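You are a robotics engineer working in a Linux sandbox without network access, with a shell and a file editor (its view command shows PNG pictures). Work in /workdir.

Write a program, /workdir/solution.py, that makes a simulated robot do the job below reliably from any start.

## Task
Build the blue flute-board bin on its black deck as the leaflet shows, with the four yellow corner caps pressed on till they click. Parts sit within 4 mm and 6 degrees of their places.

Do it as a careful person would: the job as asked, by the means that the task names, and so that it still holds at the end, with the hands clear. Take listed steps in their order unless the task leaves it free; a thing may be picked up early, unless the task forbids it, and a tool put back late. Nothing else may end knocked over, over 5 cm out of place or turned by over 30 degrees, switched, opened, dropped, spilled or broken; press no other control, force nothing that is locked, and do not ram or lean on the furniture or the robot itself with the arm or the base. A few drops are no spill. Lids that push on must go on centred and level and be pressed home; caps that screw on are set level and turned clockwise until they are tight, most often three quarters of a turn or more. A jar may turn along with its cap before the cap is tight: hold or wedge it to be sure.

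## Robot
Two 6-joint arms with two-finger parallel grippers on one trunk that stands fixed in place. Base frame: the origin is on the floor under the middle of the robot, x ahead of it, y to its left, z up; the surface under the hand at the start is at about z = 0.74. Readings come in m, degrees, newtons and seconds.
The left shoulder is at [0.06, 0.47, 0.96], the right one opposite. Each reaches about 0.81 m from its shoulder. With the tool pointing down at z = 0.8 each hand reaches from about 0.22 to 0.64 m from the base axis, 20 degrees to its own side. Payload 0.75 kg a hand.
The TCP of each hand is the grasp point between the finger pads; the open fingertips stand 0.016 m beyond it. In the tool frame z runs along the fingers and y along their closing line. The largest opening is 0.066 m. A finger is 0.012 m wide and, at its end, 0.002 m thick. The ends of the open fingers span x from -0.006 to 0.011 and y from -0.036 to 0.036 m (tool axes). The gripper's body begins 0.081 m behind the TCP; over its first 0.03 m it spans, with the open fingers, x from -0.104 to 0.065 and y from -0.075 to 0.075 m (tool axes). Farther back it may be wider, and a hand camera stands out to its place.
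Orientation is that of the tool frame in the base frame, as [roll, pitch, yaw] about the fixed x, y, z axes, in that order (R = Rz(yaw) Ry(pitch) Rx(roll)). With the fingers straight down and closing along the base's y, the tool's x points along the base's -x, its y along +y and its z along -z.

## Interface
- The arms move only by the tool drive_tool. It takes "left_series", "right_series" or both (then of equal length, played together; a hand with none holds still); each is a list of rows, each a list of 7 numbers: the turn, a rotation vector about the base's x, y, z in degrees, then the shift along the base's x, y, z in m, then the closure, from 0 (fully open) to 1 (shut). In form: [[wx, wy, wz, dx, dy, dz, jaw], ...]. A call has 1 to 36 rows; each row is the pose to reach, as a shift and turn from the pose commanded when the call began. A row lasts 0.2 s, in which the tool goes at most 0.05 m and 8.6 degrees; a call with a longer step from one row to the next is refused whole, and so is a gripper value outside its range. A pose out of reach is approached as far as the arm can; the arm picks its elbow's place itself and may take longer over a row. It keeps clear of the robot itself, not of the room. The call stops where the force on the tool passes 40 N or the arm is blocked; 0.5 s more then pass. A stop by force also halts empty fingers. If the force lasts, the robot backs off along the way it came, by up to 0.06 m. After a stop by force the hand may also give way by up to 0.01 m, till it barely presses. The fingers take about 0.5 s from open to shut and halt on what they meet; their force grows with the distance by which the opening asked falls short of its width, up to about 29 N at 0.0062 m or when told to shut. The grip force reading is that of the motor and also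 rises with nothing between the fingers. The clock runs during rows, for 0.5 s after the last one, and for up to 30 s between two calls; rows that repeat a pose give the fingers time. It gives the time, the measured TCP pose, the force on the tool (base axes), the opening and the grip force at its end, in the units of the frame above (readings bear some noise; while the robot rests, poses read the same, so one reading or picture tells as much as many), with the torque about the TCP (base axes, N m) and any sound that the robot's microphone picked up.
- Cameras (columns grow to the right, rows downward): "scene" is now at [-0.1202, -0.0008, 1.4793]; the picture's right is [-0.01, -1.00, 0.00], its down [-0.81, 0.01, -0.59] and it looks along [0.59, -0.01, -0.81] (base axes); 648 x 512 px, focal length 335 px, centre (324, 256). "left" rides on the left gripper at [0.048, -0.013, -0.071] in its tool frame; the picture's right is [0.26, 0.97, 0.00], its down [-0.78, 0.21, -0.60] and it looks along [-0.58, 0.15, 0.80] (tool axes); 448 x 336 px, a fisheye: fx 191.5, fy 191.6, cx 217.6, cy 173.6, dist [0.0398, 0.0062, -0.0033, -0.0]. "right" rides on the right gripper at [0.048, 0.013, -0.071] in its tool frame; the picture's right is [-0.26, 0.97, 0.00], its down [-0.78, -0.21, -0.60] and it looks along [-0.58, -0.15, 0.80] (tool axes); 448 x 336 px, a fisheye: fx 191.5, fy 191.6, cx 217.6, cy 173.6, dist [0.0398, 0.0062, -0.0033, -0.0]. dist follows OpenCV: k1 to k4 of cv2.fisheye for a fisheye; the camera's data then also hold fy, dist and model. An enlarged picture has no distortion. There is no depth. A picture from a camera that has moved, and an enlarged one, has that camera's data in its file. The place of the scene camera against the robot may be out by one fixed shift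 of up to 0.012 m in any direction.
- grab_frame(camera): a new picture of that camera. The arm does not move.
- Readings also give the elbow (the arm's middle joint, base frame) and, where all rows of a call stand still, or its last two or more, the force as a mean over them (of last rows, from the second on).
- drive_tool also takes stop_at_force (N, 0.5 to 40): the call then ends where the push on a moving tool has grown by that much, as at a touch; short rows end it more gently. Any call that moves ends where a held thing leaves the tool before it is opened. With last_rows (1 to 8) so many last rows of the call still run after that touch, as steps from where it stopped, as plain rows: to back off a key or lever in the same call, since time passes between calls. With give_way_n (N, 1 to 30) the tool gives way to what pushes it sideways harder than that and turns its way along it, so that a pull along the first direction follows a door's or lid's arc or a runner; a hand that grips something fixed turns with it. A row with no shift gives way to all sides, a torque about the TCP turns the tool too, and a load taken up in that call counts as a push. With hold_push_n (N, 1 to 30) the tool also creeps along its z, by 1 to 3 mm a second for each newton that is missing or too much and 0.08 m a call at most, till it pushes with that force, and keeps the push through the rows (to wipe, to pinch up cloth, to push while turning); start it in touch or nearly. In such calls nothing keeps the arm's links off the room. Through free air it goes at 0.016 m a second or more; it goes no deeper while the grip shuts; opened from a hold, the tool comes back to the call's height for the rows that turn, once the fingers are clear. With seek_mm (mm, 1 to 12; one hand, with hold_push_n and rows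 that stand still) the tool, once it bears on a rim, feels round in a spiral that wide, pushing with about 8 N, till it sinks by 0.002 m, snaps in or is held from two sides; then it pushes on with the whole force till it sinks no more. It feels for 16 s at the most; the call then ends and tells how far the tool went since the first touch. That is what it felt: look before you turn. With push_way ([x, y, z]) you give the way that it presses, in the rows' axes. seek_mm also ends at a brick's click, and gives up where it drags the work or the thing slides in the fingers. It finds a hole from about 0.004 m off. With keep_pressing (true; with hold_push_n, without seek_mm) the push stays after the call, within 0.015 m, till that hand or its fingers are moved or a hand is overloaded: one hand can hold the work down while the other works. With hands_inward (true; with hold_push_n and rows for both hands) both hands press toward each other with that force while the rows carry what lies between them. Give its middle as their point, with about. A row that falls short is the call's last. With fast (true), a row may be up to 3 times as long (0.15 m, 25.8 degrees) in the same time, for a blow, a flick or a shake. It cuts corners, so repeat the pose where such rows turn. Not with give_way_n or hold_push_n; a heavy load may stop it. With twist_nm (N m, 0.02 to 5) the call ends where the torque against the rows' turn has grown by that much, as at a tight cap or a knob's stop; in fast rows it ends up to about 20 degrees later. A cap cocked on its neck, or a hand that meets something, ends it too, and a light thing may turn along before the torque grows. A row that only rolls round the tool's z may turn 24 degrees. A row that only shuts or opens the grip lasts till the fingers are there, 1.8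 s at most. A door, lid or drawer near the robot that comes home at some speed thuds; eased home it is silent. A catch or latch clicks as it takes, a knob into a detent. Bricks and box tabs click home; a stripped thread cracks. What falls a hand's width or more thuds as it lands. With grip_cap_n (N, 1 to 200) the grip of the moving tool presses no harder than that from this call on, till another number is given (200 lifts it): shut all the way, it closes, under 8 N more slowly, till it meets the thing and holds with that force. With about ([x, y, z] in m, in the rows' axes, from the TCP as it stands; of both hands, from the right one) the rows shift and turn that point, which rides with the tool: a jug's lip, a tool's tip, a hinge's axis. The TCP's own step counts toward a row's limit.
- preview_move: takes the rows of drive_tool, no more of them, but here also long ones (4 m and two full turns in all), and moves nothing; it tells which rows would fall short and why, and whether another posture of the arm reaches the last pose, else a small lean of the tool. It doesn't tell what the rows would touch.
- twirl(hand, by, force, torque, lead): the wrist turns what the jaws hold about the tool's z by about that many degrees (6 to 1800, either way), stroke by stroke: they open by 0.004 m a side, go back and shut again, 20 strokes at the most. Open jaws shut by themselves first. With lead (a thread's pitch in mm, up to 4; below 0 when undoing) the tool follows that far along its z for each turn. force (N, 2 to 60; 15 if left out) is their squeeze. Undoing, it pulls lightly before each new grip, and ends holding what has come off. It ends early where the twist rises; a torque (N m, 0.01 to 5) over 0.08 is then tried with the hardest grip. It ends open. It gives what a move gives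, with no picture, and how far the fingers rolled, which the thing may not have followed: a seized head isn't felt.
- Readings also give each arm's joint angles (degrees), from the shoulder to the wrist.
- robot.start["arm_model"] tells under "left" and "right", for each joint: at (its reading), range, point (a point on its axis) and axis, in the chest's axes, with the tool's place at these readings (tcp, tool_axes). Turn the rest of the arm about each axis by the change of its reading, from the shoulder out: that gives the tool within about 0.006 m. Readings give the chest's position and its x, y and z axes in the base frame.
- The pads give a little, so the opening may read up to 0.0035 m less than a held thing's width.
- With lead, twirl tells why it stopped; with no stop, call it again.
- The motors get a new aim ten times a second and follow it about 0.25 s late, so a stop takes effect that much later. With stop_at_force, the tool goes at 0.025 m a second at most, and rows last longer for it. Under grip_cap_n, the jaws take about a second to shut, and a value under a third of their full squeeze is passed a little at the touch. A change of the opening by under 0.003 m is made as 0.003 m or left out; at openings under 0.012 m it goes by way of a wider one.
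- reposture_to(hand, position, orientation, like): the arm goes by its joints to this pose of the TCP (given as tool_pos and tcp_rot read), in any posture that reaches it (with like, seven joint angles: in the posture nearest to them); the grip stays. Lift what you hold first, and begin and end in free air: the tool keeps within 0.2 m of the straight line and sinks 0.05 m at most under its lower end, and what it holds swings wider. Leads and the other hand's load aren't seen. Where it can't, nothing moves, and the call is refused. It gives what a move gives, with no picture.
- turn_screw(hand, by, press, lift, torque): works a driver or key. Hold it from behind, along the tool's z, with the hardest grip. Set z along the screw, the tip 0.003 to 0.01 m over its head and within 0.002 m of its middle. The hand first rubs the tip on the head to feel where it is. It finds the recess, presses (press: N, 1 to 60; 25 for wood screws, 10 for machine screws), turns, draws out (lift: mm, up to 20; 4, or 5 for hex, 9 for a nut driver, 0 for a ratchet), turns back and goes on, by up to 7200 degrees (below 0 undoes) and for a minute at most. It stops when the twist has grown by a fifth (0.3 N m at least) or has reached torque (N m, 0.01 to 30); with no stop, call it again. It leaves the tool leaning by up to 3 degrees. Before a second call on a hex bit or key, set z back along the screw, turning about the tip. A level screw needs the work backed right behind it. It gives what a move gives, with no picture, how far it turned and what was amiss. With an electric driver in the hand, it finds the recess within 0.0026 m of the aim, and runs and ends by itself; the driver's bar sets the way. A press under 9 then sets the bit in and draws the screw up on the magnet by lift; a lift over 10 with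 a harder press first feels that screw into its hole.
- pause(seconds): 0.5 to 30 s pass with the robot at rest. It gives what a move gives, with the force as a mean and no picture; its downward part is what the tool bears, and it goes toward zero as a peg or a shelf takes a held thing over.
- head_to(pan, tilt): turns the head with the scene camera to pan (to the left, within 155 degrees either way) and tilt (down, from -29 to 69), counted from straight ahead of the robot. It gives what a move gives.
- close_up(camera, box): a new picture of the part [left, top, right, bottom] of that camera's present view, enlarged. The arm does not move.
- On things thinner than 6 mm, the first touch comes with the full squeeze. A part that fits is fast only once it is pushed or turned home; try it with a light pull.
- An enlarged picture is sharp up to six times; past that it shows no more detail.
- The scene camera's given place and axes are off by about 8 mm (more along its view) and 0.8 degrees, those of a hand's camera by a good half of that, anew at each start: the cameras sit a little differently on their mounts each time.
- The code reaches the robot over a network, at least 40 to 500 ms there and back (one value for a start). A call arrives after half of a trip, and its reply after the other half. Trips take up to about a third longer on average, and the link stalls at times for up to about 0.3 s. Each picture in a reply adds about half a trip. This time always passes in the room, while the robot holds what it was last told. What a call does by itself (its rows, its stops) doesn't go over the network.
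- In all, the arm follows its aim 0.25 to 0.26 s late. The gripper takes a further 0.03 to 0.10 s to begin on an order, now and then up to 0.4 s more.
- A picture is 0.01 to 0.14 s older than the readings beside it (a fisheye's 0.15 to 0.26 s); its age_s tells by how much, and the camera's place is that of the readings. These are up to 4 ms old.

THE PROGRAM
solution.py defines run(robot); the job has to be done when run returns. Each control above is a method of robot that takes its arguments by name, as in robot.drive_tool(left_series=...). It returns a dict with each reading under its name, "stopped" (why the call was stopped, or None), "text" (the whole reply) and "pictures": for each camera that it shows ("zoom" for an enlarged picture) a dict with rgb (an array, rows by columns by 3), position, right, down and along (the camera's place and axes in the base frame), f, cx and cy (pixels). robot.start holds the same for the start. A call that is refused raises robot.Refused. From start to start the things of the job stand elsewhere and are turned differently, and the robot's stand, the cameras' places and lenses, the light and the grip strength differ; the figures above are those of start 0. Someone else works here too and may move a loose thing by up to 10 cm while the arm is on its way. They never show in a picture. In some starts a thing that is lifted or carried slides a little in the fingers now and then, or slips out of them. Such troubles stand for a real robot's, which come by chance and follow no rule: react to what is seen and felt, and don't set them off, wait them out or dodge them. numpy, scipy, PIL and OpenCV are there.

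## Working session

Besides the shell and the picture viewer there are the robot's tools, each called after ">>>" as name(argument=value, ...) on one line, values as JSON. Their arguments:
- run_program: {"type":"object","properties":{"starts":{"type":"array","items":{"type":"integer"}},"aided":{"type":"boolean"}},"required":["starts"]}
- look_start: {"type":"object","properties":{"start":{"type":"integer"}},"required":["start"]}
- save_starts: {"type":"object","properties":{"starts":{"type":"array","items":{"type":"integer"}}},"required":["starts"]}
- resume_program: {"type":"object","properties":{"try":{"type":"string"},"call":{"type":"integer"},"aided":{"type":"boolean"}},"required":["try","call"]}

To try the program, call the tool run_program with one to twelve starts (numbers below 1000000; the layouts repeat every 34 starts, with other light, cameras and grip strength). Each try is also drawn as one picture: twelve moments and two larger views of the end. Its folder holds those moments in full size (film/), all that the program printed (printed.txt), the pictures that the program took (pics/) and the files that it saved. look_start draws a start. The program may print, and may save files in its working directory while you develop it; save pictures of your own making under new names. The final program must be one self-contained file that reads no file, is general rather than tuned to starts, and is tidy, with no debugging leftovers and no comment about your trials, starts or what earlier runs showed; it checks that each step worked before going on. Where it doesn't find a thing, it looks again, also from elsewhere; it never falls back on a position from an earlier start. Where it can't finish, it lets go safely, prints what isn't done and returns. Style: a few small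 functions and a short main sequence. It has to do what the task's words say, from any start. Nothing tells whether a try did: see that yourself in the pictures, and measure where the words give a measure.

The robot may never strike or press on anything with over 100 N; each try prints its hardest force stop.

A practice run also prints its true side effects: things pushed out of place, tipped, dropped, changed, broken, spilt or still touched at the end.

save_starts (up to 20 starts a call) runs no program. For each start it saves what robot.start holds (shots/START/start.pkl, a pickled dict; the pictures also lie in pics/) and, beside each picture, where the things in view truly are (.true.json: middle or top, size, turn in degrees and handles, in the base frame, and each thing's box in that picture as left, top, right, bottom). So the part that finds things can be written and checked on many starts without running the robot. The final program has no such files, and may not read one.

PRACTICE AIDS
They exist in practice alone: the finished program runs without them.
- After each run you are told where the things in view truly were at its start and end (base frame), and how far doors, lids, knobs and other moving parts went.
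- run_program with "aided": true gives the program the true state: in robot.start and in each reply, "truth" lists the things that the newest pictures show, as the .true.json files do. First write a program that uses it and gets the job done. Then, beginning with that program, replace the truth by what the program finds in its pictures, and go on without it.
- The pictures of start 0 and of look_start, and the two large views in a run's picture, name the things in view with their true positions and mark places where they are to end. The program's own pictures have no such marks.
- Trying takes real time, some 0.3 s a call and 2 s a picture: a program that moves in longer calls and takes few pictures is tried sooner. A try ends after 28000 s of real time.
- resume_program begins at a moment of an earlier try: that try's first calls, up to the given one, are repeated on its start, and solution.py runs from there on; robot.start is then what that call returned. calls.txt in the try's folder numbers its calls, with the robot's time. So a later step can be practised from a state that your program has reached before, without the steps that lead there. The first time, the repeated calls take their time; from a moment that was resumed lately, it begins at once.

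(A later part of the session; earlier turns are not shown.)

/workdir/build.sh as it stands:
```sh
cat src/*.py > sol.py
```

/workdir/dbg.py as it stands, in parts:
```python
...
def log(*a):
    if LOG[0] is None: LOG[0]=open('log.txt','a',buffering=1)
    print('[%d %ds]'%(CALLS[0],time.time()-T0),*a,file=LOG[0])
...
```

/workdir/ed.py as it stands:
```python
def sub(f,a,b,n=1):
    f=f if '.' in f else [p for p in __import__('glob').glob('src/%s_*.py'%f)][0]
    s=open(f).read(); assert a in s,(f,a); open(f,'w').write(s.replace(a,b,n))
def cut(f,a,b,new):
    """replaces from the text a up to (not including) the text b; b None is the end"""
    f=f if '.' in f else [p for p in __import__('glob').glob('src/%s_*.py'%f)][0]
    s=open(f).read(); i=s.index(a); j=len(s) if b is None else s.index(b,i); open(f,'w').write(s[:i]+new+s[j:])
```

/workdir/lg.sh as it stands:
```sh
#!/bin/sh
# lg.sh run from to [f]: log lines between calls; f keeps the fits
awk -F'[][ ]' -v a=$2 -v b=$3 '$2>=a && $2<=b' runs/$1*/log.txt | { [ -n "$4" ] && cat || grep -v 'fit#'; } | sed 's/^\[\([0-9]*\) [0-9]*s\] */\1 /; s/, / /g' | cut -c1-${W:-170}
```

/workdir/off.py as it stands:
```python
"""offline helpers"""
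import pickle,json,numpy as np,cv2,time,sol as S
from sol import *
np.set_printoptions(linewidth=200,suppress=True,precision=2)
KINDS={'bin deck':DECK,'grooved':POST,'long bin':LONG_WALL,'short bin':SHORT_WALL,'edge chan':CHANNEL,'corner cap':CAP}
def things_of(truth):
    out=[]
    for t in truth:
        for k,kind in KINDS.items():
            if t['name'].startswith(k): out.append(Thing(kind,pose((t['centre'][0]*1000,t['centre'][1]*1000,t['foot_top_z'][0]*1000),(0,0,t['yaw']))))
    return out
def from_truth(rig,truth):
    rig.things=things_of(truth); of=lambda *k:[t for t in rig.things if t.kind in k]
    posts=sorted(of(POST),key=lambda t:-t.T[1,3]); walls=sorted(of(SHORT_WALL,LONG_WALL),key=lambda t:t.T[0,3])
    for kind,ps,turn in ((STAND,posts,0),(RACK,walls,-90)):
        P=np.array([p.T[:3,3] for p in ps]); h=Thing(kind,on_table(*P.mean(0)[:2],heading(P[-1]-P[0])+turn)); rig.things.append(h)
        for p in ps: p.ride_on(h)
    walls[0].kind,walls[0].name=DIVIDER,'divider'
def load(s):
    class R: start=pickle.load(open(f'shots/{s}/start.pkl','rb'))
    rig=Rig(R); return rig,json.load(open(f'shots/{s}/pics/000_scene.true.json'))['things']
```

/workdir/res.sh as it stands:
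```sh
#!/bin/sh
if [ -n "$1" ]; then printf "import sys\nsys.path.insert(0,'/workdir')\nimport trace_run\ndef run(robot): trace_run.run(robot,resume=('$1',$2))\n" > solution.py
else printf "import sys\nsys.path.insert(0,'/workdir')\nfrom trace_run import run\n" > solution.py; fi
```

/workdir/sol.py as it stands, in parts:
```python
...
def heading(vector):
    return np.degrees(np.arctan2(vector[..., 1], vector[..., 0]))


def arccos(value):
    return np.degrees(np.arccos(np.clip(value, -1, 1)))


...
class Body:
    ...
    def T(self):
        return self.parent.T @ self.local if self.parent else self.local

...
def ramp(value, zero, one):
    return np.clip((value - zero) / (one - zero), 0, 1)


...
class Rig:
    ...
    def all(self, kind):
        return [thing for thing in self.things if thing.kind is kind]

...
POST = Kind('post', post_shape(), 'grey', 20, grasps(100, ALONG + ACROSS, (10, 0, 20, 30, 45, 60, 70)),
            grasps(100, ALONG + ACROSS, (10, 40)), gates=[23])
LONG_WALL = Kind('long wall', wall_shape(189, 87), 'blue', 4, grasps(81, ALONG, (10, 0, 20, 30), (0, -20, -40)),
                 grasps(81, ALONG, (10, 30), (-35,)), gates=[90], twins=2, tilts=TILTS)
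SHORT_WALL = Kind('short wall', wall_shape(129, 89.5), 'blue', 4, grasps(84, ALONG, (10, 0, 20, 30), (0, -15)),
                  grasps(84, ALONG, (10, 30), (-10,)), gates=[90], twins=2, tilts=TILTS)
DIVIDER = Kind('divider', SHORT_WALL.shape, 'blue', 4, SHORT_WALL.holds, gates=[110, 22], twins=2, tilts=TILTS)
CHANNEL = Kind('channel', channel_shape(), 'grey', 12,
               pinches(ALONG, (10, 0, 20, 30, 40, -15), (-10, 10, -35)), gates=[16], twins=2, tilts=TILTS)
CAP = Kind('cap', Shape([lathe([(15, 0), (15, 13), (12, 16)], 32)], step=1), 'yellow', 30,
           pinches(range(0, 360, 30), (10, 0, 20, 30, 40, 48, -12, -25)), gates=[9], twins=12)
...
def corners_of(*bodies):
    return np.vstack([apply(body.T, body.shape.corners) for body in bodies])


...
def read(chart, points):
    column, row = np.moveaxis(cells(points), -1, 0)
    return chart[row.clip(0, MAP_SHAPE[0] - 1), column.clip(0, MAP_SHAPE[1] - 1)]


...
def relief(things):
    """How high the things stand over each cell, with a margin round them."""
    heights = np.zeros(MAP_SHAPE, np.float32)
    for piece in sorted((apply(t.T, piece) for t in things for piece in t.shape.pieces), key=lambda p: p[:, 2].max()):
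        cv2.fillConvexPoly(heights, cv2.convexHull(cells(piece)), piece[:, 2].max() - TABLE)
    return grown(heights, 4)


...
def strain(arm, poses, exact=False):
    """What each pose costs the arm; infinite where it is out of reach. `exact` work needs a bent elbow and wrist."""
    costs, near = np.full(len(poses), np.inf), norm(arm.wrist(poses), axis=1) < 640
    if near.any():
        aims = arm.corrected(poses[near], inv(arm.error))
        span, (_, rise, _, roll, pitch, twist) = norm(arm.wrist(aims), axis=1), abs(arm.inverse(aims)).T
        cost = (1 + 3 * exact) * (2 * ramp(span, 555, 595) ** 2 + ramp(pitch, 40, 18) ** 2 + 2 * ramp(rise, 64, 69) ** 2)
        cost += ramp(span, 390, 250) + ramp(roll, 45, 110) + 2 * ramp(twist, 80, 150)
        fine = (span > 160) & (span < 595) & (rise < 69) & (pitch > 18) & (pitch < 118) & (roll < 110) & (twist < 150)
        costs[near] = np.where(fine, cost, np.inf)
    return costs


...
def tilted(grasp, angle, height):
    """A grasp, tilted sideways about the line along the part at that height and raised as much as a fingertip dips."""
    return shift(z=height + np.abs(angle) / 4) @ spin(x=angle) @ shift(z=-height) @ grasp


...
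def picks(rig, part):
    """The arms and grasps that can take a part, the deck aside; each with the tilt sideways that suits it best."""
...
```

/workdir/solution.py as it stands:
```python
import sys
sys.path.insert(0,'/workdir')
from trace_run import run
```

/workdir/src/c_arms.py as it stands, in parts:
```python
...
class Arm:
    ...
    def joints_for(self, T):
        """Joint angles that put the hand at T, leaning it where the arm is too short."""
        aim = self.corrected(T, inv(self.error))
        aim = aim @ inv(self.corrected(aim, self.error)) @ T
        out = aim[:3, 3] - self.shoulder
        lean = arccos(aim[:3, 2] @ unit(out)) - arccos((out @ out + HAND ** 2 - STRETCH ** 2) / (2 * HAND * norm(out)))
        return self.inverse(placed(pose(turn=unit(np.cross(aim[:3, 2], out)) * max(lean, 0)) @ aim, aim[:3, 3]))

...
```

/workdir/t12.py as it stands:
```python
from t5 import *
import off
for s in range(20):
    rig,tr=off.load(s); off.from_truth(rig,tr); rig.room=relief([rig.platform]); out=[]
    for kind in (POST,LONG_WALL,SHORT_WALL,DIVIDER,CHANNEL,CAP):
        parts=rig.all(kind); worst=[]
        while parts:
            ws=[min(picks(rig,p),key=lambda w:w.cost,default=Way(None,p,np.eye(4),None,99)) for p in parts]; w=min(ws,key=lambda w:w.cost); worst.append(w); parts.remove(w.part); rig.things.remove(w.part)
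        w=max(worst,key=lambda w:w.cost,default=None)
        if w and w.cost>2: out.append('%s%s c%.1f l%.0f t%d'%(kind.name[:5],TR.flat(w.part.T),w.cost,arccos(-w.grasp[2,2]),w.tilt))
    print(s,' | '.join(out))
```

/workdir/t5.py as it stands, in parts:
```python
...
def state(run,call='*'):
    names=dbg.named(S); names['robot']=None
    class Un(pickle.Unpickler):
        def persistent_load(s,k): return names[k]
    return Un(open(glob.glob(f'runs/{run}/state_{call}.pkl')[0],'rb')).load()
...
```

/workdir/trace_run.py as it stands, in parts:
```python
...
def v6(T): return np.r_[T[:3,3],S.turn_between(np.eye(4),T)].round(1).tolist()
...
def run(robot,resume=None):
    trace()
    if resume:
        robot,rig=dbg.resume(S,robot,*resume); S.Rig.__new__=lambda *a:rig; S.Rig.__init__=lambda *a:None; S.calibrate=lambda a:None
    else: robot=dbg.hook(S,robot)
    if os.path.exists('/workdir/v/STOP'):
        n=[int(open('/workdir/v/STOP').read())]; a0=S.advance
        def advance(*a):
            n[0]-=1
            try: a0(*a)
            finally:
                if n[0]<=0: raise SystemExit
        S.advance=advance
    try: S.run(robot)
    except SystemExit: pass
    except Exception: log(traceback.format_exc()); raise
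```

```bash
cd /workdir && cat > t15.py <<'E'
from t5 import *
import off,inspect
exec(inspect.getsource(S.strain).replace('rise < 69','rise < 99'),vars(S))
for s,x in ((5,677),(5,644),(8,725),(9,702),(17,605),(11,526),(16,653)):
    rig,tr=off.load(s); off.from_truth(rig,tr); rig.room=relief([rig.platform]); p=min((t for t in rig.things if t.kind in (POST,CAP,CHANNEL)),key=lambda t:abs(t.T[0,3]-x))
    rig.things=[t for t in rig.things if t is p or t.kind not in (POST,LONG_WALL,SHORT_WALL,DIVIDER,CHANNEL,CAP)]
    print(s,p.name,[(w.arm.side[0],round(float(arccos(-w.grasp[2,2]))),int(w.tilt),w.arm.joints_for(p.T@tilted(w.grasp,w.tilt,w.grasp[2,3]))[[1,2,4]].round(1).tolist()) for w in sorted(picks(rig,p),key=lambda w:w.cost)[:4]])
print(rig.left.joints,rig.reply['left_joint angles'])
rig=state('031_start15',1086)
p=[p for p in rig.all(CAP) if p.seat is None and p.T[1,3]>-100][0]
for w in picks(rig,p):
    if w.arm.side=='left' and abs(heading(-(p.T@w.grasp)[:3,0])-3)<5: print(TR.way(w),w.arm.joints_for(p.T@w.grasp).round(1))
print(TR.v6(rig.left.error))
E
python3 t15.py; grep -h "TAKE.*cap" runs/031_start9/log.txt runs/028_start5/log.txt
```

```text
5 post [('r', 60, 0, [75.3, 32.5, 43.5]), ('r', 70, 0, [75.9, 37.8, 43.7])]
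5 cap [('l', 30, 0, [74.7, 36.3, 39.9]), ('l', 30, 0, [76.4, 32.7, 44.2]), ('l', 40, 0, [71.5, 47.2, 28.5]), ('l', 40, 0, [69.8, 50.7, 21.5])]
8 cap [('r', 40, 0, [73.8, 42.4, 24.3]), ('r', 40, 0, [77.8, 34.0, 37.0]), ('r', 48, 0, [75.4, 43.2, 28.9]), ('r', 30, 0, [81.1, 23.2, 45.9])]
9 cap [('r', 40, 0, [76.9, 35.8, 29.5]), ('r', 40, 0, [78.4, 32.8, 33.8]), ('r', 48, 0, [75.5, 43.0, 23.1])]
17 channel [('r', 20, 12, [77.6, 27.7, 58.0]), ('r', 20, 18, [74.9, 33.8, 48.3]), ('r', 30, 12, [79.2, 27.1, 56.2]), ('r', 10, 18, [78.5, 24.9, 56.1])]
11 cap [('r', 30, 0, [69.7, 46.7, 33.7]), ('l', 30, 0, [71.4, 43.1, 35.6]), ('r', 30, 0, [73.1, 39.5, 43.9]), ('r', 30, 0, [74.3, 37.0, 46.8])]
16 cap [('l', 30, 0, [72.9, 39.9, 39.0]), ('l', 30, 0, [73.1, 39.5, 39.5]), ('l', 40, 0, [68.7, 53.1, 22.6]), ('l', 40, 0, [68.9, 52.7, 23.5])]
[-51.15  24.51  71.67  -0.01  84.61 -51.05] [51.2, 13.3, 0.0, 82.9, 0.0, 84.6, 51.0]
left cap (338,-88,3) lean 30 head 3 tilt 0 cost 5.3 [-72.4  81.9  22.9  34.   68.9 -76.1]
left cap (338,-88,3) lean 40 head 3 tilt 0 cost 5.3 [-75.   79.9  31.5  46.6  64.1 -87.1]
[-9.2, -9.5, 2.1, -4.5, -2.9, 8.4]
[921 1082s] TAKE right cap (380,-15,5) lean 10 head 5 tilt 0 cost 0.0
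[979 1132s] TAKE right cap (698,-290,-5) lean 40 head -5 tilt 0 cost 2.2
[1037 1184s] TAKE left cap (299,-194,-9) lean 40 head -69 tilt 0 cost 3.2
[1125 1269s] TAKE right cap (692,-179,-17) lean 40 head 13 tilt 0 cost 3.0
[890 920s] TAKE right cap (477,-142,-2) lean 10 head 58 tilt 0 cost 0.0
[949 976s] TAKE right cap (471,-23,12) lean 30 head 102 tilt 0 cost 1.5
[1007 1040s] TAKE right cap (470,-357,24) lean 48 head -96 tilt 0 cost 4.4
[1145 1193s] TAKE left cap (659,141,-6) lean 40 head -66 tilt 0 cost 2.8
```

```bash
cd /workdir && python3 - <<'E'
from ed import *
sub('g','ramp(rise, 64, 69)','ramp(rise, 74, 80)'); sub('g','rise < 69','rise < 80')
E
sh build.sh; python3 t12.py | awk 'NF>1' | cut -c1-150; touch v/JOINTS; echo 2 > v/STOP; ./res.sh 029_start6 676
```

```text
0 post(603,-93,-101) c2.6 l45 t0
2 chann(241,-347,97) c3.5 l10 t6
5 post(677,-114,-96) c4.8 l60 t0 | long (702,399,-81) c5.4 l10 t18
6 cap(212,-315,16) c3.0 l25 t0
7 chann(284,-353,-85) c2.3 l0 t0
8 cap(725,-267,-138) c2.6 l40 t0
9 cap(702,-181,-144) c3.3 l40 t0
11 chann(307,-392,42) c2.2 l0 t0
12 post(642,-92,-74) c2.6 l45 t0
13 post(569,25,-81) c2.9 l45 t0
15 post(676,-177,14) c2.7 l30 t0
17 chann(605,-88,-82) c6.0 l20 t18
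19 long (654,420,-84) c2.0 l10 t0
```

```bash
cd /workdir && python3 - <<'E'
from ed import *
sub('trace_run.py',"    if os.path.exists('/workdir/v/STOP'):","    if os.path.exists('/workdir/v/HOOK.py'): exec(open('/workdir/v/HOOK.py').read(),dict(globals(),robot=robot))\n    if os.path.exists('/workdir/v/STOP'):")
E
cat > v/HOOK.py <<'E'
p0=S.picks
S.picks=lambda rig,part:[w._replace(cost=0) for w in p0(rig,part) if w.arm.side=='right' and abs(S.arccos(-w.grasp[2,2])-30)<1 and part.T[1,3]<-100]
o0=S.Arm.open_to
def open_to(self,w):
    o0(self,w); log('  open',w,self.opening,self.rig.reply[self.side+'_finger_force'],'tips',[S.corners_of(f)[:,2].min().round(1) for f in self.fingers],[v6(S.inv(p.T)@self.hand.T) for p in self.rig.all(S.CHANNEL) if p.T[1,3]<-100])
S.Arm.open_to=open_to
E
echo 1 > v/STOP
```

```text
(no output)
```

>>> resume_program(try="029_start6", call=676, aided=true)

```text
start 6: the program ran to its end; ended at 665 s after 23 calls; force stops 0; side effects: fb edge0 is still touched; picture: runs/032_start6/film.png
truly, at the start (base frame, m): bin deck middle [0.294, 0.158, 0.754], turned 83.0 degrees; grooved corner post middle [0.406, -0.144, 0.806], turned -74.0 degrees; grooved corner post middle [0.421, -0.197, 0.806], turned 16.0 degrees; grooved corner post middle [0.436, -0.25, 0.806], turned -74.0 degrees; grooved corner post middle [0.451, -0.303, 0.806], turned 16.0 degrees; long bin wall middle [0.368, 0.424, 0.791], turned -93.0 degrees; edge channel middle [0.244, -0.141, 0.748], turned -84.0 degrees; long bin wall middle [0.418, 0.421, 0.791], turned -93.0 degrees; edge channel middle [0.285, -0.016, 0.748], turned -2.0 degrees; short bin wall middle [0.218, 0.432, 0.793], turned -93.0 degrees; short bin wall middle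 [0.268, 0.429, 0.793], turned -93.0 degrees; short bin wall middle [0.318, 0.426, 0.793], turned -93.0 degrees; corner cap middle [0.305, -0.152, 0.748], turned 8.0 degrees; corner cap middle [0.546, -0.16, 0.748], turned 39.0 degrees; corner cap middle [0.212, -0.315, 0.748], turned 16.0 degrees; corner cap middle [0.304, -0.063, 0.748], turned -169.0 degrees
truly, at the end (base frame, m): bin deck middle [0.359, 0.15, 0.754], turned -118.0 degrees; grooved corner post middle [0.25, 0.094, 0.806], turned -28.0 degrees; grooved corner post middle [0.375, 0.029, 0.806], turned 62.0 degrees; grooved corner post middle [0.467, 0.206, 0.806], turned 153.0 degrees; grooved corner post middle [0.343, 0.271, 0.806], turned -118.0 degrees; long bin wall middle [0.422, 0.118, 0.811], turned -118.0 degrees; edge channel middle [0.247, -0.141, 0.748], turned -84.0 degrees; long bin wall middle [0.297, 0.183, 0.811], turned -118.0 degrees; edge channel middle [0.285, -0.016, 0.748], turned -2.0 degrees; short bin wall middle [0.358, 0.151, 0.791], turned -28.0 degrees; short bin wall middle [0.405, 0.239, 0.813], turned -28.0 degrees; short bin wall middle [0.312, 0.063, 0.813], turned -28.0 degrees; corner cap middle [0.305, -0.152, 0.748], turned 8.0 degrees; corner cap middle [0.546, -0.16, 0.748], turned 39.0 degrees; corner cap middle [0.212, -0.315, 0.748], turned 16.0 degrees; corner cap middle [0.304, -0.063, 0.748], turned -169.0 degrees
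```

```bash
cd /workdir && W=175 ./lg.sh 032_start6 679 720 | sed 's/  */ /g; s/learnt.*\]\] //; s/np.float64//g'
```

```text
679 TAKE right channel (245,-152,-84) lean 30 head -84 tilt -26 cost 0.0
680 open 32 32.300000000000004 0.0 tips [(1065.3) (1065.1)] [[409.0 -9.5 341.3 141.7 -111.0 -0.5]]
682 J moved [ 84.5 62.47 -44.18 2.08 20.27 181.01] lead [ 0.11 -0.42 -0.19 -0.01 0.1 0.33] F [ -7.8 -15.1 -0.9]
682 E [-0.03 -0.1 0.51 -0.19 -0.08 0.15] mm [0.1 1.9 0.9]
683 J moved [ 0.09 0.06 -0.09 -0.22 0.09 0.2 ] lead [-0. -3.09 0.58 -0.17 -0.45 0.22] F [10.5 17.8 -1.1]
683 E [-0.12 -0.16 0.59 0.03 -0.16 -0.05] mm [0.2 1.9 0.9]
688 J moved [ -0.36 9.96 5.25 0.04 -14.85 -0.87] lead [ 0.04 -0.24 -0. 0.16 0.14 -0.17] F [1.1 2.3 4.5]
688 E [ 0.19 0.13 -0.22 0.06 0.49 0.01] mm [ 1.6 -0.2 -0.7]
689 J moved [ 0.16 0.27 -0.22 0.05 0.49 -0.02] lead [ 0.17 -0.43 -0.47 0.15 0.19 -0.14] F [ -7.2 -15.1 2.7]
689 E [ 0.02 -0.14 0.01 0.01 0. 0.03] mm [-0. -0.4 -1. ]
693 J moved [ 0.16 3.34 -0.64 0.17 -2.99 0.25] lead [ 0.17 -0.22 -0.72 0.1 0.2 0.19] F [ -6.3 -10.6 4.3]
693 E [ 0.02 0.15 -0.23 -0.05 0.28 -0.03] mm [-0.1 0.1 -0.1]
697 J moved [-0.16 0.33 -0.77 -1.78 -0.44 0.74] lead [-0.01 -0.3 -0.53 -0.1 -0.25 0.26] F [ -6.7 -12.7 4.5]
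697 E [ 0.03 -0.02 0.11 0.08 -0.33 0.06] mm [ 0.3 -0.6 0.8]
698 J moved [-0.01 0.11 0.01 -0.05 -0.32 0.22] lead [ 0.03 -0.43 0.15 0.26 -0.13 0.07] F [ 6.3 10. 7.4]
698 E [ 0.04 -0.13 0.1 0.13 -0.01 -0.16] mm [ 0.7 -0.3 -0.7]
699 open 0 14.200000000000001 24.8 tips [(744.4) (750.9)] [[-37.3 8.5 24.1 -7.9 147.1 -30.8]]
699 TROUBLE the channel is not between the fingers
```

```bash
cd /workdir && python3 - <<'E'
s=open('v/HOOK.py').read().split('\n'); s[1]="S.picks=lambda rig,part:[S.Way(rig.right,part,g,None,0,-12) for g,c in S.CHANNEL.holds if abs(S.arccos(-g[2,2])-30)<1 and part.T[1,3]<-100 and abs(S.heading(-(part.T@g)[:3,0])-96)<5][H:H+1]"
open('v/HOOK.py','w').write('H=2\nS.best_way=lambda rig,ways,*a:(ways[0],0)\n'+'\n'.join(s)+"\ndef ins(*a): raise SystemExit\nS.insert=ins\n")
E
```

```text
(no output)
```

>>> resume_program(try="029_start6", call=676, aided=true)

```text
start 6: the program ran to its end; ended at 663 s after 25 calls; force stops 0; side effects: fb edge0 is still touched; picture: runs/033_start6/film.png
truly, at the start (base frame, m): bin deck middle [0.294, 0.158, 0.754], turned 83.0 degrees; grooved corner post middle [0.406, -0.144, 0.806], turned -74.0 degrees; grooved corner post middle [0.421, -0.197, 0.806], turned 16.0 degrees; grooved corner post middle [0.436, -0.25, 0.806], turned -74.0 degrees; grooved corner post middle [0.451, -0.303, 0.806], turned 16.0 degrees; long bin wall middle [0.368, 0.424, 0.791], turned -93.0 degrees; edge channel middle [0.244, -0.141, 0.748], turned -84.0 degrees; long bin wall middle [0.418, 0.421, 0.791], turned -93.0 degrees; edge channel middle [0.285, -0.016, 0.748], turned -2.0 degrees; short bin wall middle [0.218, 0.432, 0.793], turned -93.0 degrees; short bin wall middle [0.268, 0.429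, 0.793], turned -93.0 degrees; short bin wall middle [0.318, 0.426, 0.793], turned -93.0 degrees; corner cap middle [0.305, -0.152, 0.748], turned 8.0 degrees; corner cap middle [0.546, -0.16, 0.748], turned 39.0 degrees; corner cap middle [0.212, -0.315, 0.748], turned 16.0 degrees; corner cap middle [0.304, -0.063, 0.748], turned -169.0 degrees
truly, at the end (base frame, m): bin deck middle [0.359, 0.15, 0.754], turned -118.0 degrees; grooved corner post middle [0.25, 0.094, 0.806], turned -28.0 degrees; grooved corner post middle [0.375, 0.029, 0.806], turned 62.0 degrees; grooved corner post middle [0.467, 0.206, 0.806], turned 153.0 degrees; grooved corner post middle [0.343, 0.271, 0.806], turned -118.0 degrees; long bin wall middle [0.422, 0.118, 0.811], turned -118.0 degrees; edge channel middle [0.256, -0.141, 0.792], turned -86.0 degrees; long bin wall middle [0.297, 0.183, 0.811], turned -118.0 degrees; edge channel middle [0.285, -0.016, 0.748], turned -2.0 degrees; short bin wall middle [0.358, 0.151, 0.791], turned -28.0 degrees; short bin wall middle [0.405, 0.239, 0.813], turned -28.0 degrees; short bin wall middle [0.312, 0.063, 0.813], turned -28.0 degrees; corner cap middle [0.305, -0.152, 0.748], turned 8.0 degrees; corner cap middle [0.546, -0.16, 0.748], turned 39.0 degrees; corner cap middle [0.212, -0.315, 0.748], turned 16.0 degrees; corner cap middle [0.304, -0.063, 0.748], turned -169.0 degrees
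```

```bash
cd /workdir && W=175 ./lg.sh 033_start6 679 720 | sed 's/  */ /g; s/learnt.*\]\] //; s/np.float64//g' | tail -22
```

```text
679 TAKE right channel (245,-152,-84) lean 30 head 96 tilt -12 cost 0.0
680 open 32 32.300000000000004 0.0 tips [(1065.3) (1065.1)] [[409.0 -9.5 341.3 141.7 -111.0 -0.5]]
681 J moved [ 61.13 22.13 17.86 39.69 -40.25 -36.31] lead [ 0.1 -0.06 0.24 0.13 -0.4 -0.25] F [ 1.2 -0.5 5.9]
681 E [-0.04 0.13 0.3 -0.05 -0.12 -0.07] mm [0.9 1.3 2.2]
682 J moved [-0.02 0.04 0.46 0. -0.33 -0.23] lead [ 0.08 -0.02 -0.04 -0.23 -0.13 -0.07] F [2. 1.2 4.6]
682 E [-0.02 0.09 -0.16 -0.05 0.22 0.16] mm [-0.1 -0.2 -0.3]
687 J moved [ 0.57 18.43 5.02 18.65 -15.72 -25.18] lead [ 0.23 -0.15 -0.07 -0.32 0.01 0.39] F [2.2 1.1 5.1]
687 E [ 0.11 -0.05 -0.06 -0.47 0.24 0.54] mm [ 1.1 0.1 -0.3]
691 J moved [ 0.37 5.68 -0.89 5.02 -2.14 -6.14] lead [-0.02 0. -0.48 0.33 -0.15 -0.26] F [-4.5 -5.3 5.3]
691 E [-0.2 0.14 0.22 0.43 -0.04 -0.4 ] mm [0.2 1.3 1.1]
692 J moved [-0.23 0.13 0.05 0.26 -0.1 -0.25] lead [-0.12 -0.04 0.15 0.32 -0.08 -0.25] F [-0.1 0.8 4. ]
692 E [ 0.04 0.01 0.17 0.17 0.06 -0.16] mm [1.3 0.4 0.3]
696 J moved [-0.01 -0.01 0.3 1.43 -1.33 -1.63] lead [-0.11 -0.04 0.08 0.2 0.1 -0.46] F [1.6 1.9 3. ]
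696 E [ 0. 0.01 0.01 -0.06 0.21 -0.27] mm [ 0.8 -0. -0.2]
697 open 0 11.6 24.9 tips [(746.2) (743.6)] [[38.1 4.3 22.4 163.7 -4.9 -43.6]]
698 J moved [ -0.9 -7.26 -1.27 -10.88 4.57 12.55] lead [-0.12 -1.82 -0.79 -0.05 0.39 0.06] F [-1.3 0.4 -8.7]
698 E [ 0.01 -0.11 -0.22 0.14 0.17 -0.1 ] mm [-0.9 -1.5 -1.7]
```

```bash
cd /workdir && rm -f v/HOOK.py v/STOP v/JOINTS && sh build.sh && ./res.sh && df -h /workdir | tail -1
```

```text
/dev/vda        252G  9.5G   72G  12% /
```

>>> run_program(starts=[44,45,47,48,50,52,53,8,6,39], aided=true)

```text
start 44: the program ran to its end; ended at 1085 s after 1069 calls; force stops 0; side effects: none; picture: runs/034_start44/film.png
truly, at the start (base frame, m): bin deck middle [0.524, 0.038, 0.754], turned -111.0 degrees; grooved corner post middle [0.562, -0.257, 0.806], turned -102.0 degrees; grooved corner post middle [0.551, -0.311, 0.806], turned -12.0 degrees; grooved corner post middle [0.539, -0.365, 0.806], turned -102.0 degrees; grooved corner post middle [0.528, -0.419, 0.806], turned -12.0 degrees; long bin wall middle [0.564, 0.311, 0.791], turned -113.0 degrees; edge channel middle [0.305, -0.234, 0.748], turned 90.0 degrees; long bin wall middle [0.61, 0.292, 0.791], turned -113.0 degrees; edge channel middle [0.459, -0.34, 0.748], turned -89.0 degrees; short bin wall middle [0.426, 0.37, 0.793], turned -113.0 degrees; short bin wall middle [0.472, 0.351, 0.793], turned -113.0 degrees; short bin wall middle [0.518, 0.331, 0.793], turned -113.0 degrees; corner cap middle [0.364, -0.126, 0.748], turned 44.0 degrees; corner cap middle [0.679, -0.419, 0.748], turned 89.0 degrees; corner cap middle [0.65, -0.22, 0.748], turned -122.0 degrees; corner cap middle [0.52, -0.155, 0.748], turned 60.0 degrees
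truly, at the end (base frame, m): bin deck middle [0.399, 0.029, 0.754], turned 62.0 degrees; grooved corner post middle [0.508, 0.085, 0.806], turned 152.0 degrees; grooved corner post middle [0.384, 0.15, 0.806], turned -118.0 degrees; grooved corner post middle [0.414, -0.092, 0.806], turned 62.0 degrees; grooved corner post middle [0.29, -0.026, 0.806], turned -28.0 degrees; long bin wall middle [0.337, 0.062, 0.811], turned -118.0 degrees; edge channel middle [0.46, -0.004, 0.85], turned 62.0 degrees; long bin wall middle [0.46, -0.004, 0.811], turned -118.0 degrees; edge channel middle [0.337, 0.061, 0.85], turned -118.0 degrees; short bin wall middle [0.398, 0.03, 0.791], turned 152.0 degrees; short bin wall middle [0.352, -0.059, 0.813], turned 152.0 degrees; short bin wall middle [0.446, 0.118, 0.813], turned 152.0 degrees; corner cap middle [0.508, 0.085, 0.866], turned -3.0 degrees; corner cap middle [0.414, -0.092, 0.866], turned 132.0 degrees; corner cap middle [0.384, 0.15, 0.866], turned -126.0 degrees; corner cap middle [0.29, -0.027, 0.866], turned 147.0 degrees
The bin is built.

start 45: the program ran to its end; ended at 1074 s after 1045 calls; force stops 7, the hardest at 64 N; side effects: none; picture: runs/034_start45/film.png
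truly, at the start (base frame, m): bin deck middle [0.354, 0.073, 0.754], turned 22.0 degrees; grooved corner post middle [0.506, -0.119, 0.806], turned -71.0 degrees; grooved corner post middle [0.524, -0.171, 0.806], turned 19.0 degrees; grooved corner post middle [0.542, -0.223, 0.806], turned -71.0 degrees; grooved corner post middle [0.56, -0.275, 0.806], turned 19.0 degrees; long bin wall middle [0.498, 0.334, 0.791], turned -93.0 degrees; edge channel middle [0.271, -0.225, 0.748], turned 57.0 degrees; long bin wall middle [0.548, 0.332, 0.791], turned -93.0 degrees; edge channel middle [0.307, -0.392, 0.748], turned 42.0 degrees; short bin wall middle [0.348, 0.342, 0.793], turned -93.0 degrees; short bin wall middle [0.398, 0.34, 0.793], turned -93.0 degrees; short bin wall middle [0.448, 0.337, 0.793], turned -93.0 degrees; corner cap middle [0.526, -0.005, 0.748], turned 107.0 degrees; corner cap middle [0.361, -0.197, 0.748], turned 162.0 degrees; corner cap middle [0.394, -0.116, 0.748], turned -162.0 degrees; corner cap middle [0.586, -0.404, 0.748], turned -27.0 degrees
truly, at the end (base frame, m): bin deck middle [0.354, 0.047, 0.754], turned 178.0 degrees; grooved corner post middle [0.456, 0.114, 0.806], turned 178.0 degrees; grooved corner post middle [0.256, 0.12, 0.806], turned -92.0 degrees; grooved corner post middle [0.453, -0.026, 0.806], turned 88.0 degrees; grooved corner post middle [0.252, -0.02, 0.806], turned -1.0 degrees; long bin wall middle [0.353, -0.023, 0.811], turned 178.0 degrees; edge channel middle [0.356, 0.117, 0.85], turned -1.0 degrees; long bin wall middle [0.356, 0.117, 0.811], turned 179.0 degrees; edge channel middle [0.598, -0.503, 0.748], turned 0.0 degrees; short bin wall middle [0.355, 0.047, 0.791], turned -92.0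 degrees; short bin wall middle [0.254, 0.051, 0.813], turned -91.0 degrees; short bin wall middle [0.455, 0.045, 0.813], turned -91.0 degrees; corner cap middle [0.361, -0.197, 0.748], turned 162.0 degrees; corner cap middle [0.394, -0.116, 0.748], turned -162.0 degrees; corner cap middle [0.586, -0.404, 0.748], turned -27.0 degrees; wall rack middle [0.446, 0.337, 0.751], turned -93.0 degrees
Trouble: the right arm is held up
Trouble: the channel does not go home
Trouble: the right arm is held up
Trouble: the right arm is held up
Trouble: the right arm is held up
Trouble: the channel does not enter its seat
Not finished. Still to be set: 1 channel, 4 cap

start 47: the program ran to its end; ended at 82 s after 65 calls; force stops 5, the hardest at 68 N; side effects: none; picture: runs/034_start47/film.png
truly, at the start (base frame, m): bin deck middle [0.336, 0.119, 0.754], turned -176.0 degrees; grooved corner post middle [0.569, 0.025, 0.806], turned -81.0 degrees; grooved corner post middle [0.578, -0.029, 0.806], turned 9.0 degrees; grooved corner post middle [0.587, -0.083, 0.806], turned -81.0 degrees; grooved corner post middle [0.596, -0.138, 0.806], turned 9.0 degrees; long bin wall middle [0.496, 0.415, 0.791], turned -81.0 degrees; edge channel middle [0.298, -0.013, 0.748], turned 179.0 degrees; long bin wall middle [0.546, 0.423, 0.791], turned -81.0 degrees; edge channel middle [0.444, -0.244, 0.748], turned -150.0 degrees; short bin wall middle [0.348, 0.391, 0.793], turned -81.0 degrees; short bin wall middle [0.398, 0.399, 0.793], turned -81.0 degrees; short bin wall middle [0.447, 0.407, 0.793], turned -81.0 degrees; corner cap middle [0.325, -0.179, 0.748], turned 148.0 degrees; corner cap middle [0.579, 0.108, 0.748], turned 114.0 degrees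; corner cap middle [0.66, -0.235, 0.748], turned -162.0 degrees; corner cap middle [0.423, -0.082, 0.748], turned -167.0 degrees
truly, at the end (base frame, m): bin deck middle [0.336, 0.119, 0.754], turned -176.0 degrees; grooved corner post middle [0.569, 0.025, 0.806], turned -81.0 degrees; grooved corner post middle [0.578, -0.029, 0.806], turned 9.0 degrees; grooved corner post middle [0.587, -0.083, 0.806], turned -81.0 degrees; grooved corner post middle [0.596, -0.138, 0.806], turned 9.0 degrees; long bin wall middle [0.496, 0.415, 0.791], turned -81.0 degrees; edge channel middle [0.298, -0.013, 0.748], turned 179.0 degrees; long bin wall middle [0.546, 0.423, 0.791], turned -81.0 degrees; edge channel middle [0.444, -0.244, 0.748], turned -150.0 degrees; short bin wall middle [0.348, 0.391, 0.793], turned -81.0 degrees; short bin wall middle [0.398, 0.399, 0.793], turned -81.0 degrees; short bin wall middle [0.447, 0.407, 0.793], turned -81.0 degrees; corner cap middle [0.325, -0.179, 0.748], turned 148.0 degrees; corner cap middle [0.579, 0.108, 0.748], turned 114.0 degrees; corner cap middle [0.66, -0.235, 0.748], turned -162.0 degrees; corner cap middle [0.423, -0.082, 0.748], turned -167.0 degrees
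Trouble: the right arm is held up
Trouble: the right arm is held up
Trouble: the right arm is held up
Trouble: the right arm is held up
Trouble: the right arm is held up
Not finished. Still to be set: 4 post, 2 long wall, 2 short wall, 1 divider, 2 channel, 4 cap

start 48: the program ran to its end; ended at 1540 s after 1176 calls; force stops 0; side effects: none; picture: runs/034_start48/film.png
truly, at the start (base frame, m): bin deck middle [0.483, 0.083, 0.754], turned -41.0 degrees; grooved corner post middle [0.574, -0.176, 0.806], turned -89.0 degrees; grooved corner post middle [0.575, -0.231, 0.806], turned 1.0 degrees; grooved corner post middle [0.576, -0.286, 0.806], turned -89.0 degrees; grooved corner post middle [0.577, -0.341, 0.806], turned 1.0 degrees; long bin wall middle [0.506, 0.364, 0.791], turned -96.0 degrees; edge channel middle [0.367, -0.226, 0.748], turned 101.0 degrees; long bin wall middle [0.556, 0.358, 0.791], turned -96.0 degrees; edge channel middle [0.293, -0.131, 0.748], turned -96.0 degrees; short bin wall middle [0.357, 0.381, 0.793], turned -96.0 degrees; short bin wall middle [0.407, 0.375, 0.793], turned -96.0 degrees; short bin wall middle [0.456, 0.37, 0.793], turned -96.0 degrees; corner cap middle [0.288, 0.055, 0.748], turned -177.0 degrees; corner cap middle [0.473, -0.125, 0.748], turned 28.0 degrees; corner cap middle [0.541, -0.108, 0.748], turned -52.0 degrees; corner cap middle [0.624, -0.417, 0.748], turned 44.0 degrees
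truly, at the end (base frame, m): bin deck middle [0.379, 0.027, 0.754], turned -78.0 degrees; grooved corner post middle [0.29, 0.11, 0.806], turned -78.0 degrees; grooved corner post middle [0.332, -0.086, 0.806], turned 12.0 degrees; grooved corner post middle [0.427, 0.139, 0.806], turned -168.0 degrees; grooved corner post middle [0.468, -0.057, 0.806], turned 102.0 degrees; long bin wall middle [0.311, 0.012, 0.811], turned 102.0 degrees; edge channel middle [0.311, 0.013, 0.85], turned -78.0 degrees; long bin wall middle [0.448, 0.041, 0.811], turned 102.0 degrees; edge channel middle [0.448, 0.041, 0.85], turned 102.0 degrees; short bin wall middle [0.38, 0.027, 0.791], turned -168.0 degrees; short bin wall middle [0.359, 0.125, 0.813], turned -168.0 degrees; short bin wall middle [0.4, -0.071, 0.813], turned -168.0 degrees; corner cap middle [0.427, 0.139, 0.866], turned 45.0 degrees; corner cap middle [0.468, -0.057, 0.866], turned 47.0 degrees; corner cap middle [0.332, -0.086, 0.866], turned 23.0 degrees; corner cap middle [0.29, 0.11, 0.866], turned 40.0 degrees
Trouble: the channel is not where it was
The bin is built.

start 50: the program ran to its end; ended at 1311 s after 1207 calls; force stops 0; side effects: none; picture: runs/034_start50/film.png
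truly, at the start (base frame, m): bin deck middle [0.504, 0.162, 0.754], turned -91.0 degrees; grooved corner post middle [0.541, -0.087, 0.806], turned -92.0 degrees; grooved corner post middle [0.539, -0.142, 0.806], turned -2.0 degrees; grooved corner post middle [0.537, -0.197, 0.806], turned -92.0 degrees; grooved corner post middle [0.535, -0.252, 0.806], turned -2.0 degrees; long bin wall middle [0.5, 0.481, 0.791], turned -80.0 degrees; edge channel middle [0.369, -0.176, 0.748], turned -92.0 degrees; long bin wall middle [0.549, 0.489, 0.791], turned -80.0 degrees; edge channel middle [0.343, 0.099, 0.748], turned 125.0 degrees; short bin wall middle [0.352, 0.456, 0.793], turned -80.0 degrees; short bin wall middle [0.402, 0.464, 0.793], turned -80.0 degrees; short bin wall middle [0.451, 0.472, 0.793], turned -80.0 degrees; corner cap middle [0.495, -0.004, 0.748], turned -54.0 degrees; corner cap middle [0.412, -0.048, 0.748], turned 98.0 degrees; corner cap middle [0.653, 0.163, 0.748], turned 77.0 degrees; corner cap middle [0.613, -0.19, 0.748], turned -5.0 degrees
truly, at the end (base frame, m): bin deck middle [0.453, 0.207, 0.754], turned 78.0 degrees; grooved corner post middle [0.542, 0.291, 0.806], turned 168.0 degrees; grooved corner post middle [0.405, 0.319, 0.806], turned -102.0 degrees; grooved corner post middle [0.501, 0.094, 0.806], turned 78.0 degrees; grooved corner post middle [0.364, 0.123, 0.806], turned -11.0 degrees; long bin wall middle [0.522, 0.192, 0.811], turned 78.0 degrees; edge channel middle [0.384, 0.22, 0.85], turned 78.0 degrees; long bin wall middle [0.384, 0.221, 0.811], turned 78.0 degrees; edge channel middle [0.522, 0.191, 0.85], turned -102.0 degrees; short bin wall middle [0.452, 0.207, 0.791], turned -12.0 degrees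; short bin wall middle [0.473, 0.305, 0.813], turned -11.0 degrees; short bin wall middle [0.432, 0.109, 0.813], turned -12.0 degrees; corner cap middle [0.542, 0.291, 0.866], turned 64.0 degrees; corner cap middle [0.405, 0.319, 0.866], turned -145.0 degrees; corner cap middle [0.364, 0.123, 0.866], turned 84.0 degrees; corner cap middle [0.501, 0.094, 0.866], turned 49.0 degrees
The bin is built.

start 52: the program ran to its end; ended at 448 s after 320 calls; force stops 0; side effects: none; picture: runs/034_start52/film.png
truly, at the start (base frame, m): bin deck middle [0.523, 0.089, 0.754], turned -22.0 degrees; grooved corner post middle [0.557, -0.078, 0.806], turned -88.0 degrees; grooved corner post middle [0.558, -0.133, 0.806], turned 2.0 degrees; grooved corner post middle [0.56, -0.188, 0.806], turned -88.0 degrees; grooved corner post middle [0.562, -0.243, 0.806], turned 2.0 degrees; long bin wall middle [0.516, 0.368, 0.791], turned -74.0 degrees; edge channel middle [0.351, -0.25, 0.748], turned 66.0 degrees; long bin wall middle [0.565, 0.382, 0.791], turned -74.0 degrees; edge channel middle [0.435, -0.33, 0.748], turned 85.0 degrees; short bin wall middle [0.372, 0.327, 0.793], turned -74.0 degrees; short bin wall middle [0.42, 0.341, 0.793], turned -74.0 degrees; short bin wall middle [0.468, 0.355, 0.793], turned -74.0 degrees; corner cap middle [0.471, -0.11, 0.748], turned 105.0 degrees; corner cap middle [0.478, -0.164, 0.748], turned -9.0 degrees; corner cap middle [0.658, -0.166, 0.748], turned -176.0 degrees; corner cap middle [0.54, -0.343, 0.748], turned 88.0 degrees
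truly, at the end (base frame, m): bin deck middle [0.436, 0.079, 0.754], turned -153.0 degrees; grooved corner post middle [0.38, -0.015, 0.828], turned 44.0 degrees; grooved corner post middle [0.557, 0.062, 0.806], turned 116.0 degrees; grooved corner post middle [0.495, -0.218, 0.75], turned -20.0 degrees; grooved corner post middle [0.494, 0.187, 0.806], turned -153.0 degrees; long bin wall middle [0.516, 0.368, 0.791], turned -74.0 degrees; edge channel middle [0.351, -0.25, 0.748], turned 66.0 degrees; long bin wall middle [0.565, 0.382, 0.791], turned -74.0 degrees; edge channel middle [0.435, -0.33, 0.748], turned 85.0 degrees; short bin wall middle [0.372, 0.327, 0.793], turned -74.0 degrees; short bin wall middle [0.42, 0.341, 0.793], turned -74.0 degrees; short bin wall middle [0.468, 0.355, 0.793], turned -74.0 degrees; corner cap middle [0.471, -0.11, 0.748], turned 105.0 degrees; corner cap middle [0.478, -0.164, 0.748], turned -9.0 degrees; corner cap middle [0.658, -0.166, 0.748], turned -176.0 degrees; corner cap middle [0.54, -0.343, 0.748], turned 88.0 degrees
Trouble: the post is not where it was
Trouble: the post is not where it was
Trouble: no post can be taken
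Trouble: no post can be taken
Trouble: no post can be taken
Trouble: no post can be taken
Not finished. Still to be set: 2 post, 2 long wall, 2 short wall, 1 divider, 2 channel, 4 cap

start 53: the program ran to its end; ended at 1447 s after 1131 calls; force stops 0; side effects: none; picture: runs/034_start53/film.png
truly, at the start (base frame, m): bin deck middle [0.477, 0.144, 0.754], turned 7.0 degrees; grooved corner post middle [0.562, -0.047, 0.806], turned -60.0 degrees; grooved corner post middle [0.589, -0.095, 0.806], turned 30.0 degrees; grooved corner post middle [0.617, -0.142, 0.806], turned -60.0 degrees; grooved corner post middle [0.645, -0.19, 0.806], turned 30.0 degrees; long bin wall middle [0.604, 0.415, 0.791], turned -84.0 degrees; edge channel middle [0.329, -0.2, 0.748], turned 101.0 degrees; long bin wall middle [0.654, 0.42, 0.791], turned -84.0 degrees; edge channel middle [0.482, -0.249, 0.748], turned 99.0 degrees; short bin wall middle [0.455, 0.399, 0.793], turned -84.0 degrees; short bin wall middle [0.504, 0.404, 0.793], turned -84.0 degrees; short bin wall middle [0.554, 0.41, 0.793], turned -84.0 degrees; corner cap middle [0.408, -0.102, 0.748], turned 101.0 degrees; corner cap middle [0.639, 0.17, 0.748], turned -62.0 degrees; corner cap middle [0.483, -0.112, 0.748], turned -59.0 degrees; corner cap middle [0.71, -0.358, 0.748], turned -39.0 degrees
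truly, at the end (base frame, m): bin deck middle [0.416, 0.086, 0.754], turned 117.0 degrees; grooved corner post middle [0.432, 0.206, 0.806], turned -153.0 degrees; grooved corner post middle [0.307, 0.142, 0.806], turned -63.0 degrees; grooved corner post middle [0.524, 0.029, 0.806], turned 117.0 degrees; grooved corner post middle [0.399, -0.036, 0.806], turned 27.0 degrees; long bin wall middle [0.478, 0.117, 0.811], turned -63.0 degrees; edge channel middle [0.478, 0.117, 0.85], turned 117.0 degrees; long bin wall middle [0.354, 0.053, 0.811], turned -63.0 degrees; edge channel middle [0.354, 0.052, 0.85], turned 117.0 degrees; short bin wall middle [0.415, 0.085, 0.791], turned 27.0 degrees; short bin wall middle [0.369, 0.174, 0.813], turned -153.0 degrees; short bin wall middle [0.461, -0.004, 0.813], turned 28.0 degrees; corner cap middle [0.432, 0.206, 0.866], turned -166.0 degrees; corner cap middle [0.524, 0.029, 0.866], turned -34.0 degrees; corner cap middle [0.399, -0.036, 0.866], turned -46.0 degrees; corner cap middle [0.307, 0.142, 0.866], turned 21.0 degrees
The bin is built.

start 8: the program ran to its end; ended at 1247 s after 1066 calls; force stops 5, the hardest at 64 N; side effects: none; picture: runs/034_start8/film.png
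truly, at the start (base frame, m): bin deck middle [0.365, 0.175, 0.754], turned 169.0 degrees; grooved corner post middle [0.47, -0.171, 0.806], turned -118.0 degrees; grooved corner post middle [0.443, -0.219, 0.806], turned -28.0 degrees; grooved corner post middle [0.417, -0.268, 0.806], turned -118.0 degrees; grooved corner post middle [0.391, -0.316, 0.806], turned -28.0 degrees; long bin wall middle [0.5, 0.397, 0.791], turned -102.0 degrees; edge channel middle [0.262, -0.231, 0.748], turned -90.0 degrees; long bin wall middle [0.549, 0.387, 0.791], turned -102.0 degrees; edge channel middle [0.5, -0.101, 0.748], turned -174.0 degrees; short bin wall middle [0.353, 0.429, 0.793], turned -102.0 degrees; short bin wall middle [0.402, 0.418, 0.793], turned -102.0 degrees; short bin wall middle [0.451, 0.408, 0.793], turned -102.0 degrees; corner cap middle [0.725, -0.267, 0.748], turned -138.0 degrees; corner cap middle [0.407, 0.016, 0.748], turned 164.0 degrees; corner cap middle [0.633, -0.127, 0.748], turned 83.0 degrees; corner cap middle [0.489, 0.019, 0.748], turned -162.0 degrees
truly, at the end (base frame, m): bin deck middle [0.359, 0.006, 0.754], turned 7.0 degrees; grooved corner post middle [0.467, -0.051, 0.806], turned 97.0 degrees; grooved corner post middle [0.449, 0.088, 0.806], turned -173.0 degrees; grooved corner post middle [0.268, -0.076, 0.806], turned 7.0 degrees; grooved corner post middle [0.25, 0.062, 0.806], turned -83.0 degrees; long bin wall middle [0.368, -0.064, 0.811], turned -173.0 degrees; edge channel middle [0.348, 0.075, 0.85], turned 8.0 degrees; long bin wall middle [0.349, 0.075, 0.811], turned -173.0 degrees; edge channel middle [0.367, -0.064, 0.85], turned -173.0 degrees; short bin wall middle [0.358, 0.007, 0.791],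 turned 97.0 degrees; short bin wall middle [0.259, -0.007, 0.813], turned -83.0 degrees; short bin wall middle [0.458, 0.018, 0.813], turned 98.0 degrees; corner cap middle [0.725, -0.267, 0.748], turned -138.0 degrees; corner cap middle [0.268, -0.076, 0.866], turned 94.0 degrees; corner cap middle [0.467, -0.051, 0.866], turned 79.0 degrees; corner cap middle [0.25, 0.062, 0.866], turned 179.0 degrees
Trouble: the right arm is held up
Trouble: the right arm is held up
Trouble: the right arm is held up
Trouble: the right arm is held up
Trouble: the right arm is held up
Not finished. Still to be set: 1 cap

start 6: the program ran to its end; ended at 1108 s after 1091 calls; force stops 0; side effects: none; picture: runs/034_start6/film.png
truly, at the start (base frame, m): bin deck middle [0.294, 0.158, 0.754], turned 83.0 degrees; grooved corner post middle [0.406, -0.144, 0.806], turned -74.0 degrees; grooved corner post middle [0.421, -0.197, 0.806], turned 16.0 degrees; grooved corner post middle [0.436, -0.25, 0.806], turned -74.0 degrees; grooved corner post middle [0.451, -0.303, 0.806], turned 16.0 degrees; long bin wall middle [0.368, 0.424, 0.791], turned -93.0 degrees; edge channel middle [0.244, -0.141, 0.748], turned -84.0 degrees; long bin wall middle [0.418, 0.421, 0.791], turned -93.0 degrees; edge channel middle [0.285, -0.016, 0.748], turned -2.0 degrees; short bin wall middle [0.218, 0.432, 0.793], turned -93.0 degrees; short bin wall middle [0.268, 0.429, 0.793], turned -93.0 degrees; short bin wall middle [0.318, 0.426, 0.793], turned -93.0 degrees; corner cap middle [0.305, -0.152, 0.748], turned 8.0 degrees; corner cap middle [0.546, -0.16, 0.748], turned 39.0 degrees; corner cap middle [0.212, -0.315, 0.748], turned 16.0 degrees; corner cap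 middle [0.304, -0.063, 0.748], turned -169.0 degrees
truly, at the end (base frame, m): bin deck middle [0.409, 0.05, 0.754], turned -22.0 degrees; grooved corner post middle [0.475, -0.052, 0.806], turned 68.0 degrees; grooved corner post middle [0.29, 0.023, 0.806], turned -22.0 degrees; grooved corner post middle [0.342, 0.153, 0.806], turned -112.0 degrees; grooved corner post middle [0.528, 0.078, 0.806], turned 158.0 degrees; long bin wall middle [0.435, 0.116, 0.811], turned -22.0 degrees; edge channel middle [0.434, 0.116, 0.85], turned -22.0 degrees; long bin wall middle [0.383, -0.015, 0.811], turned -22.0 degrees; edge channel middle [0.383, -0.015, 0.85], turned -22.0 degrees; short bin wall middle [0.408, 0.049, 0.791], turned 68.0 degrees; short bin wall middle [0.316, 0.088, 0.813], turned 68.0 degrees; short bin wall middle [0.502, 0.013, 0.813], turned 68.0 degrees; corner cap middle [0.528, 0.078, 0.866], turned 161.0 degrees; corner cap middle [0.475, -0.052, 0.866], turned -168.0 degrees; corner cap middle [0.29, 0.023, 0.866], turned 175.0 degrees; corner cap middle [0.342, 0.153, 0.866], turned 21.0 degrees
The bin is built.

start 39: the program ran to its end; ended at 1202 s after 1180 calls; force stops 0; side effects: none; picture: runs/034_start39/film.png
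truly, at the start (base frame, m): bin deck middle [0.436, 0.137, 0.754], turned -9.0 degrees; grooved corner post middle [0.677, -0.114, 0.806], turned -96.0 degrees; grooved corner post middle [0.672, -0.169, 0.806], turned -6.0 degrees; grooved corner post middle [0.666, -0.224, 0.806], turned -96.0 degrees; grooved corner post middle [0.66, -0.278, 0.806], turned -6.0 degrees; long bin wall middle [0.653, 0.391, 0.791], turned -81.0 degrees; edge channel middle [0.51, -0.147, 0.748], turned -92.0 degrees; long bin wall middle [0.702, 0.399, 0.791], turned -81.0 degrees; edge channel middle [0.368, -0.151, 0.748], turned 65.0 degrees; short bin wall middle [0.505, 0.369, 0.793], turned -81.0 degrees; short bin wall middle [0.554, 0.376, 0.793], turned -81.0 degrees; short bin wall middle [0.603, 0.384, 0.793], turned -81.0 degrees; corner cap middle [0.454, -0.032, 0.748], turned -44.0 degrees; corner cap middle [0.46, -0.15, 0.748], turned -8.0 degrees; corner cap middle [0.45, -0.366, 0.748], turned -80.0 degrees; corner cap middle [0.644, 0.13, 0.748], turned 80.0 degrees
truly, at the end (base frame, m): bin deck middle [0.413, -0.048, 0.754], turned 100.0 degrees; grooved corner post middle [0.36, -0.159, 0.806], turned 10.0 degrees; grooved corner post middle [0.327, 0.039, 0.806], turned -81.0 degrees; grooved corner post middle [0.499, -0.135, 0.806], turned 100.0 degrees; grooved corner post middle [0.465, 0.062, 0.806], turned -170.0 degrees; long bin wall middle [0.344, -0.061, 0.811], turned 100.0 degrees; edge channel middle [0.344, -0.061, 0.85], turned -80.0 degrees; long bin wall middle [0.482, -0.038, 0.811], turned 100.0 degrees; edge channel middle [0.482, -0.038, 0.85], turned -80.0 degrees; short bin wall middle [0.412, -0.049, 0.791], turned 10.0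 degrees; short bin wall middle [0.429, -0.147, 0.813], turned 9.0 degrees; short bin wall middle [0.396, 0.05, 0.813], turned 10.0 degrees; corner cap middle [0.499, -0.135, 0.866], turned -82.0 degrees; corner cap middle [0.36, -0.159, 0.866], turned -12.0 degrees; corner cap middle [0.327, 0.039, 0.866], turned 10.0 degrees; corner cap middle [0.465, 0.062, 0.866], turned 124.0 degrees
The bin is built.
```

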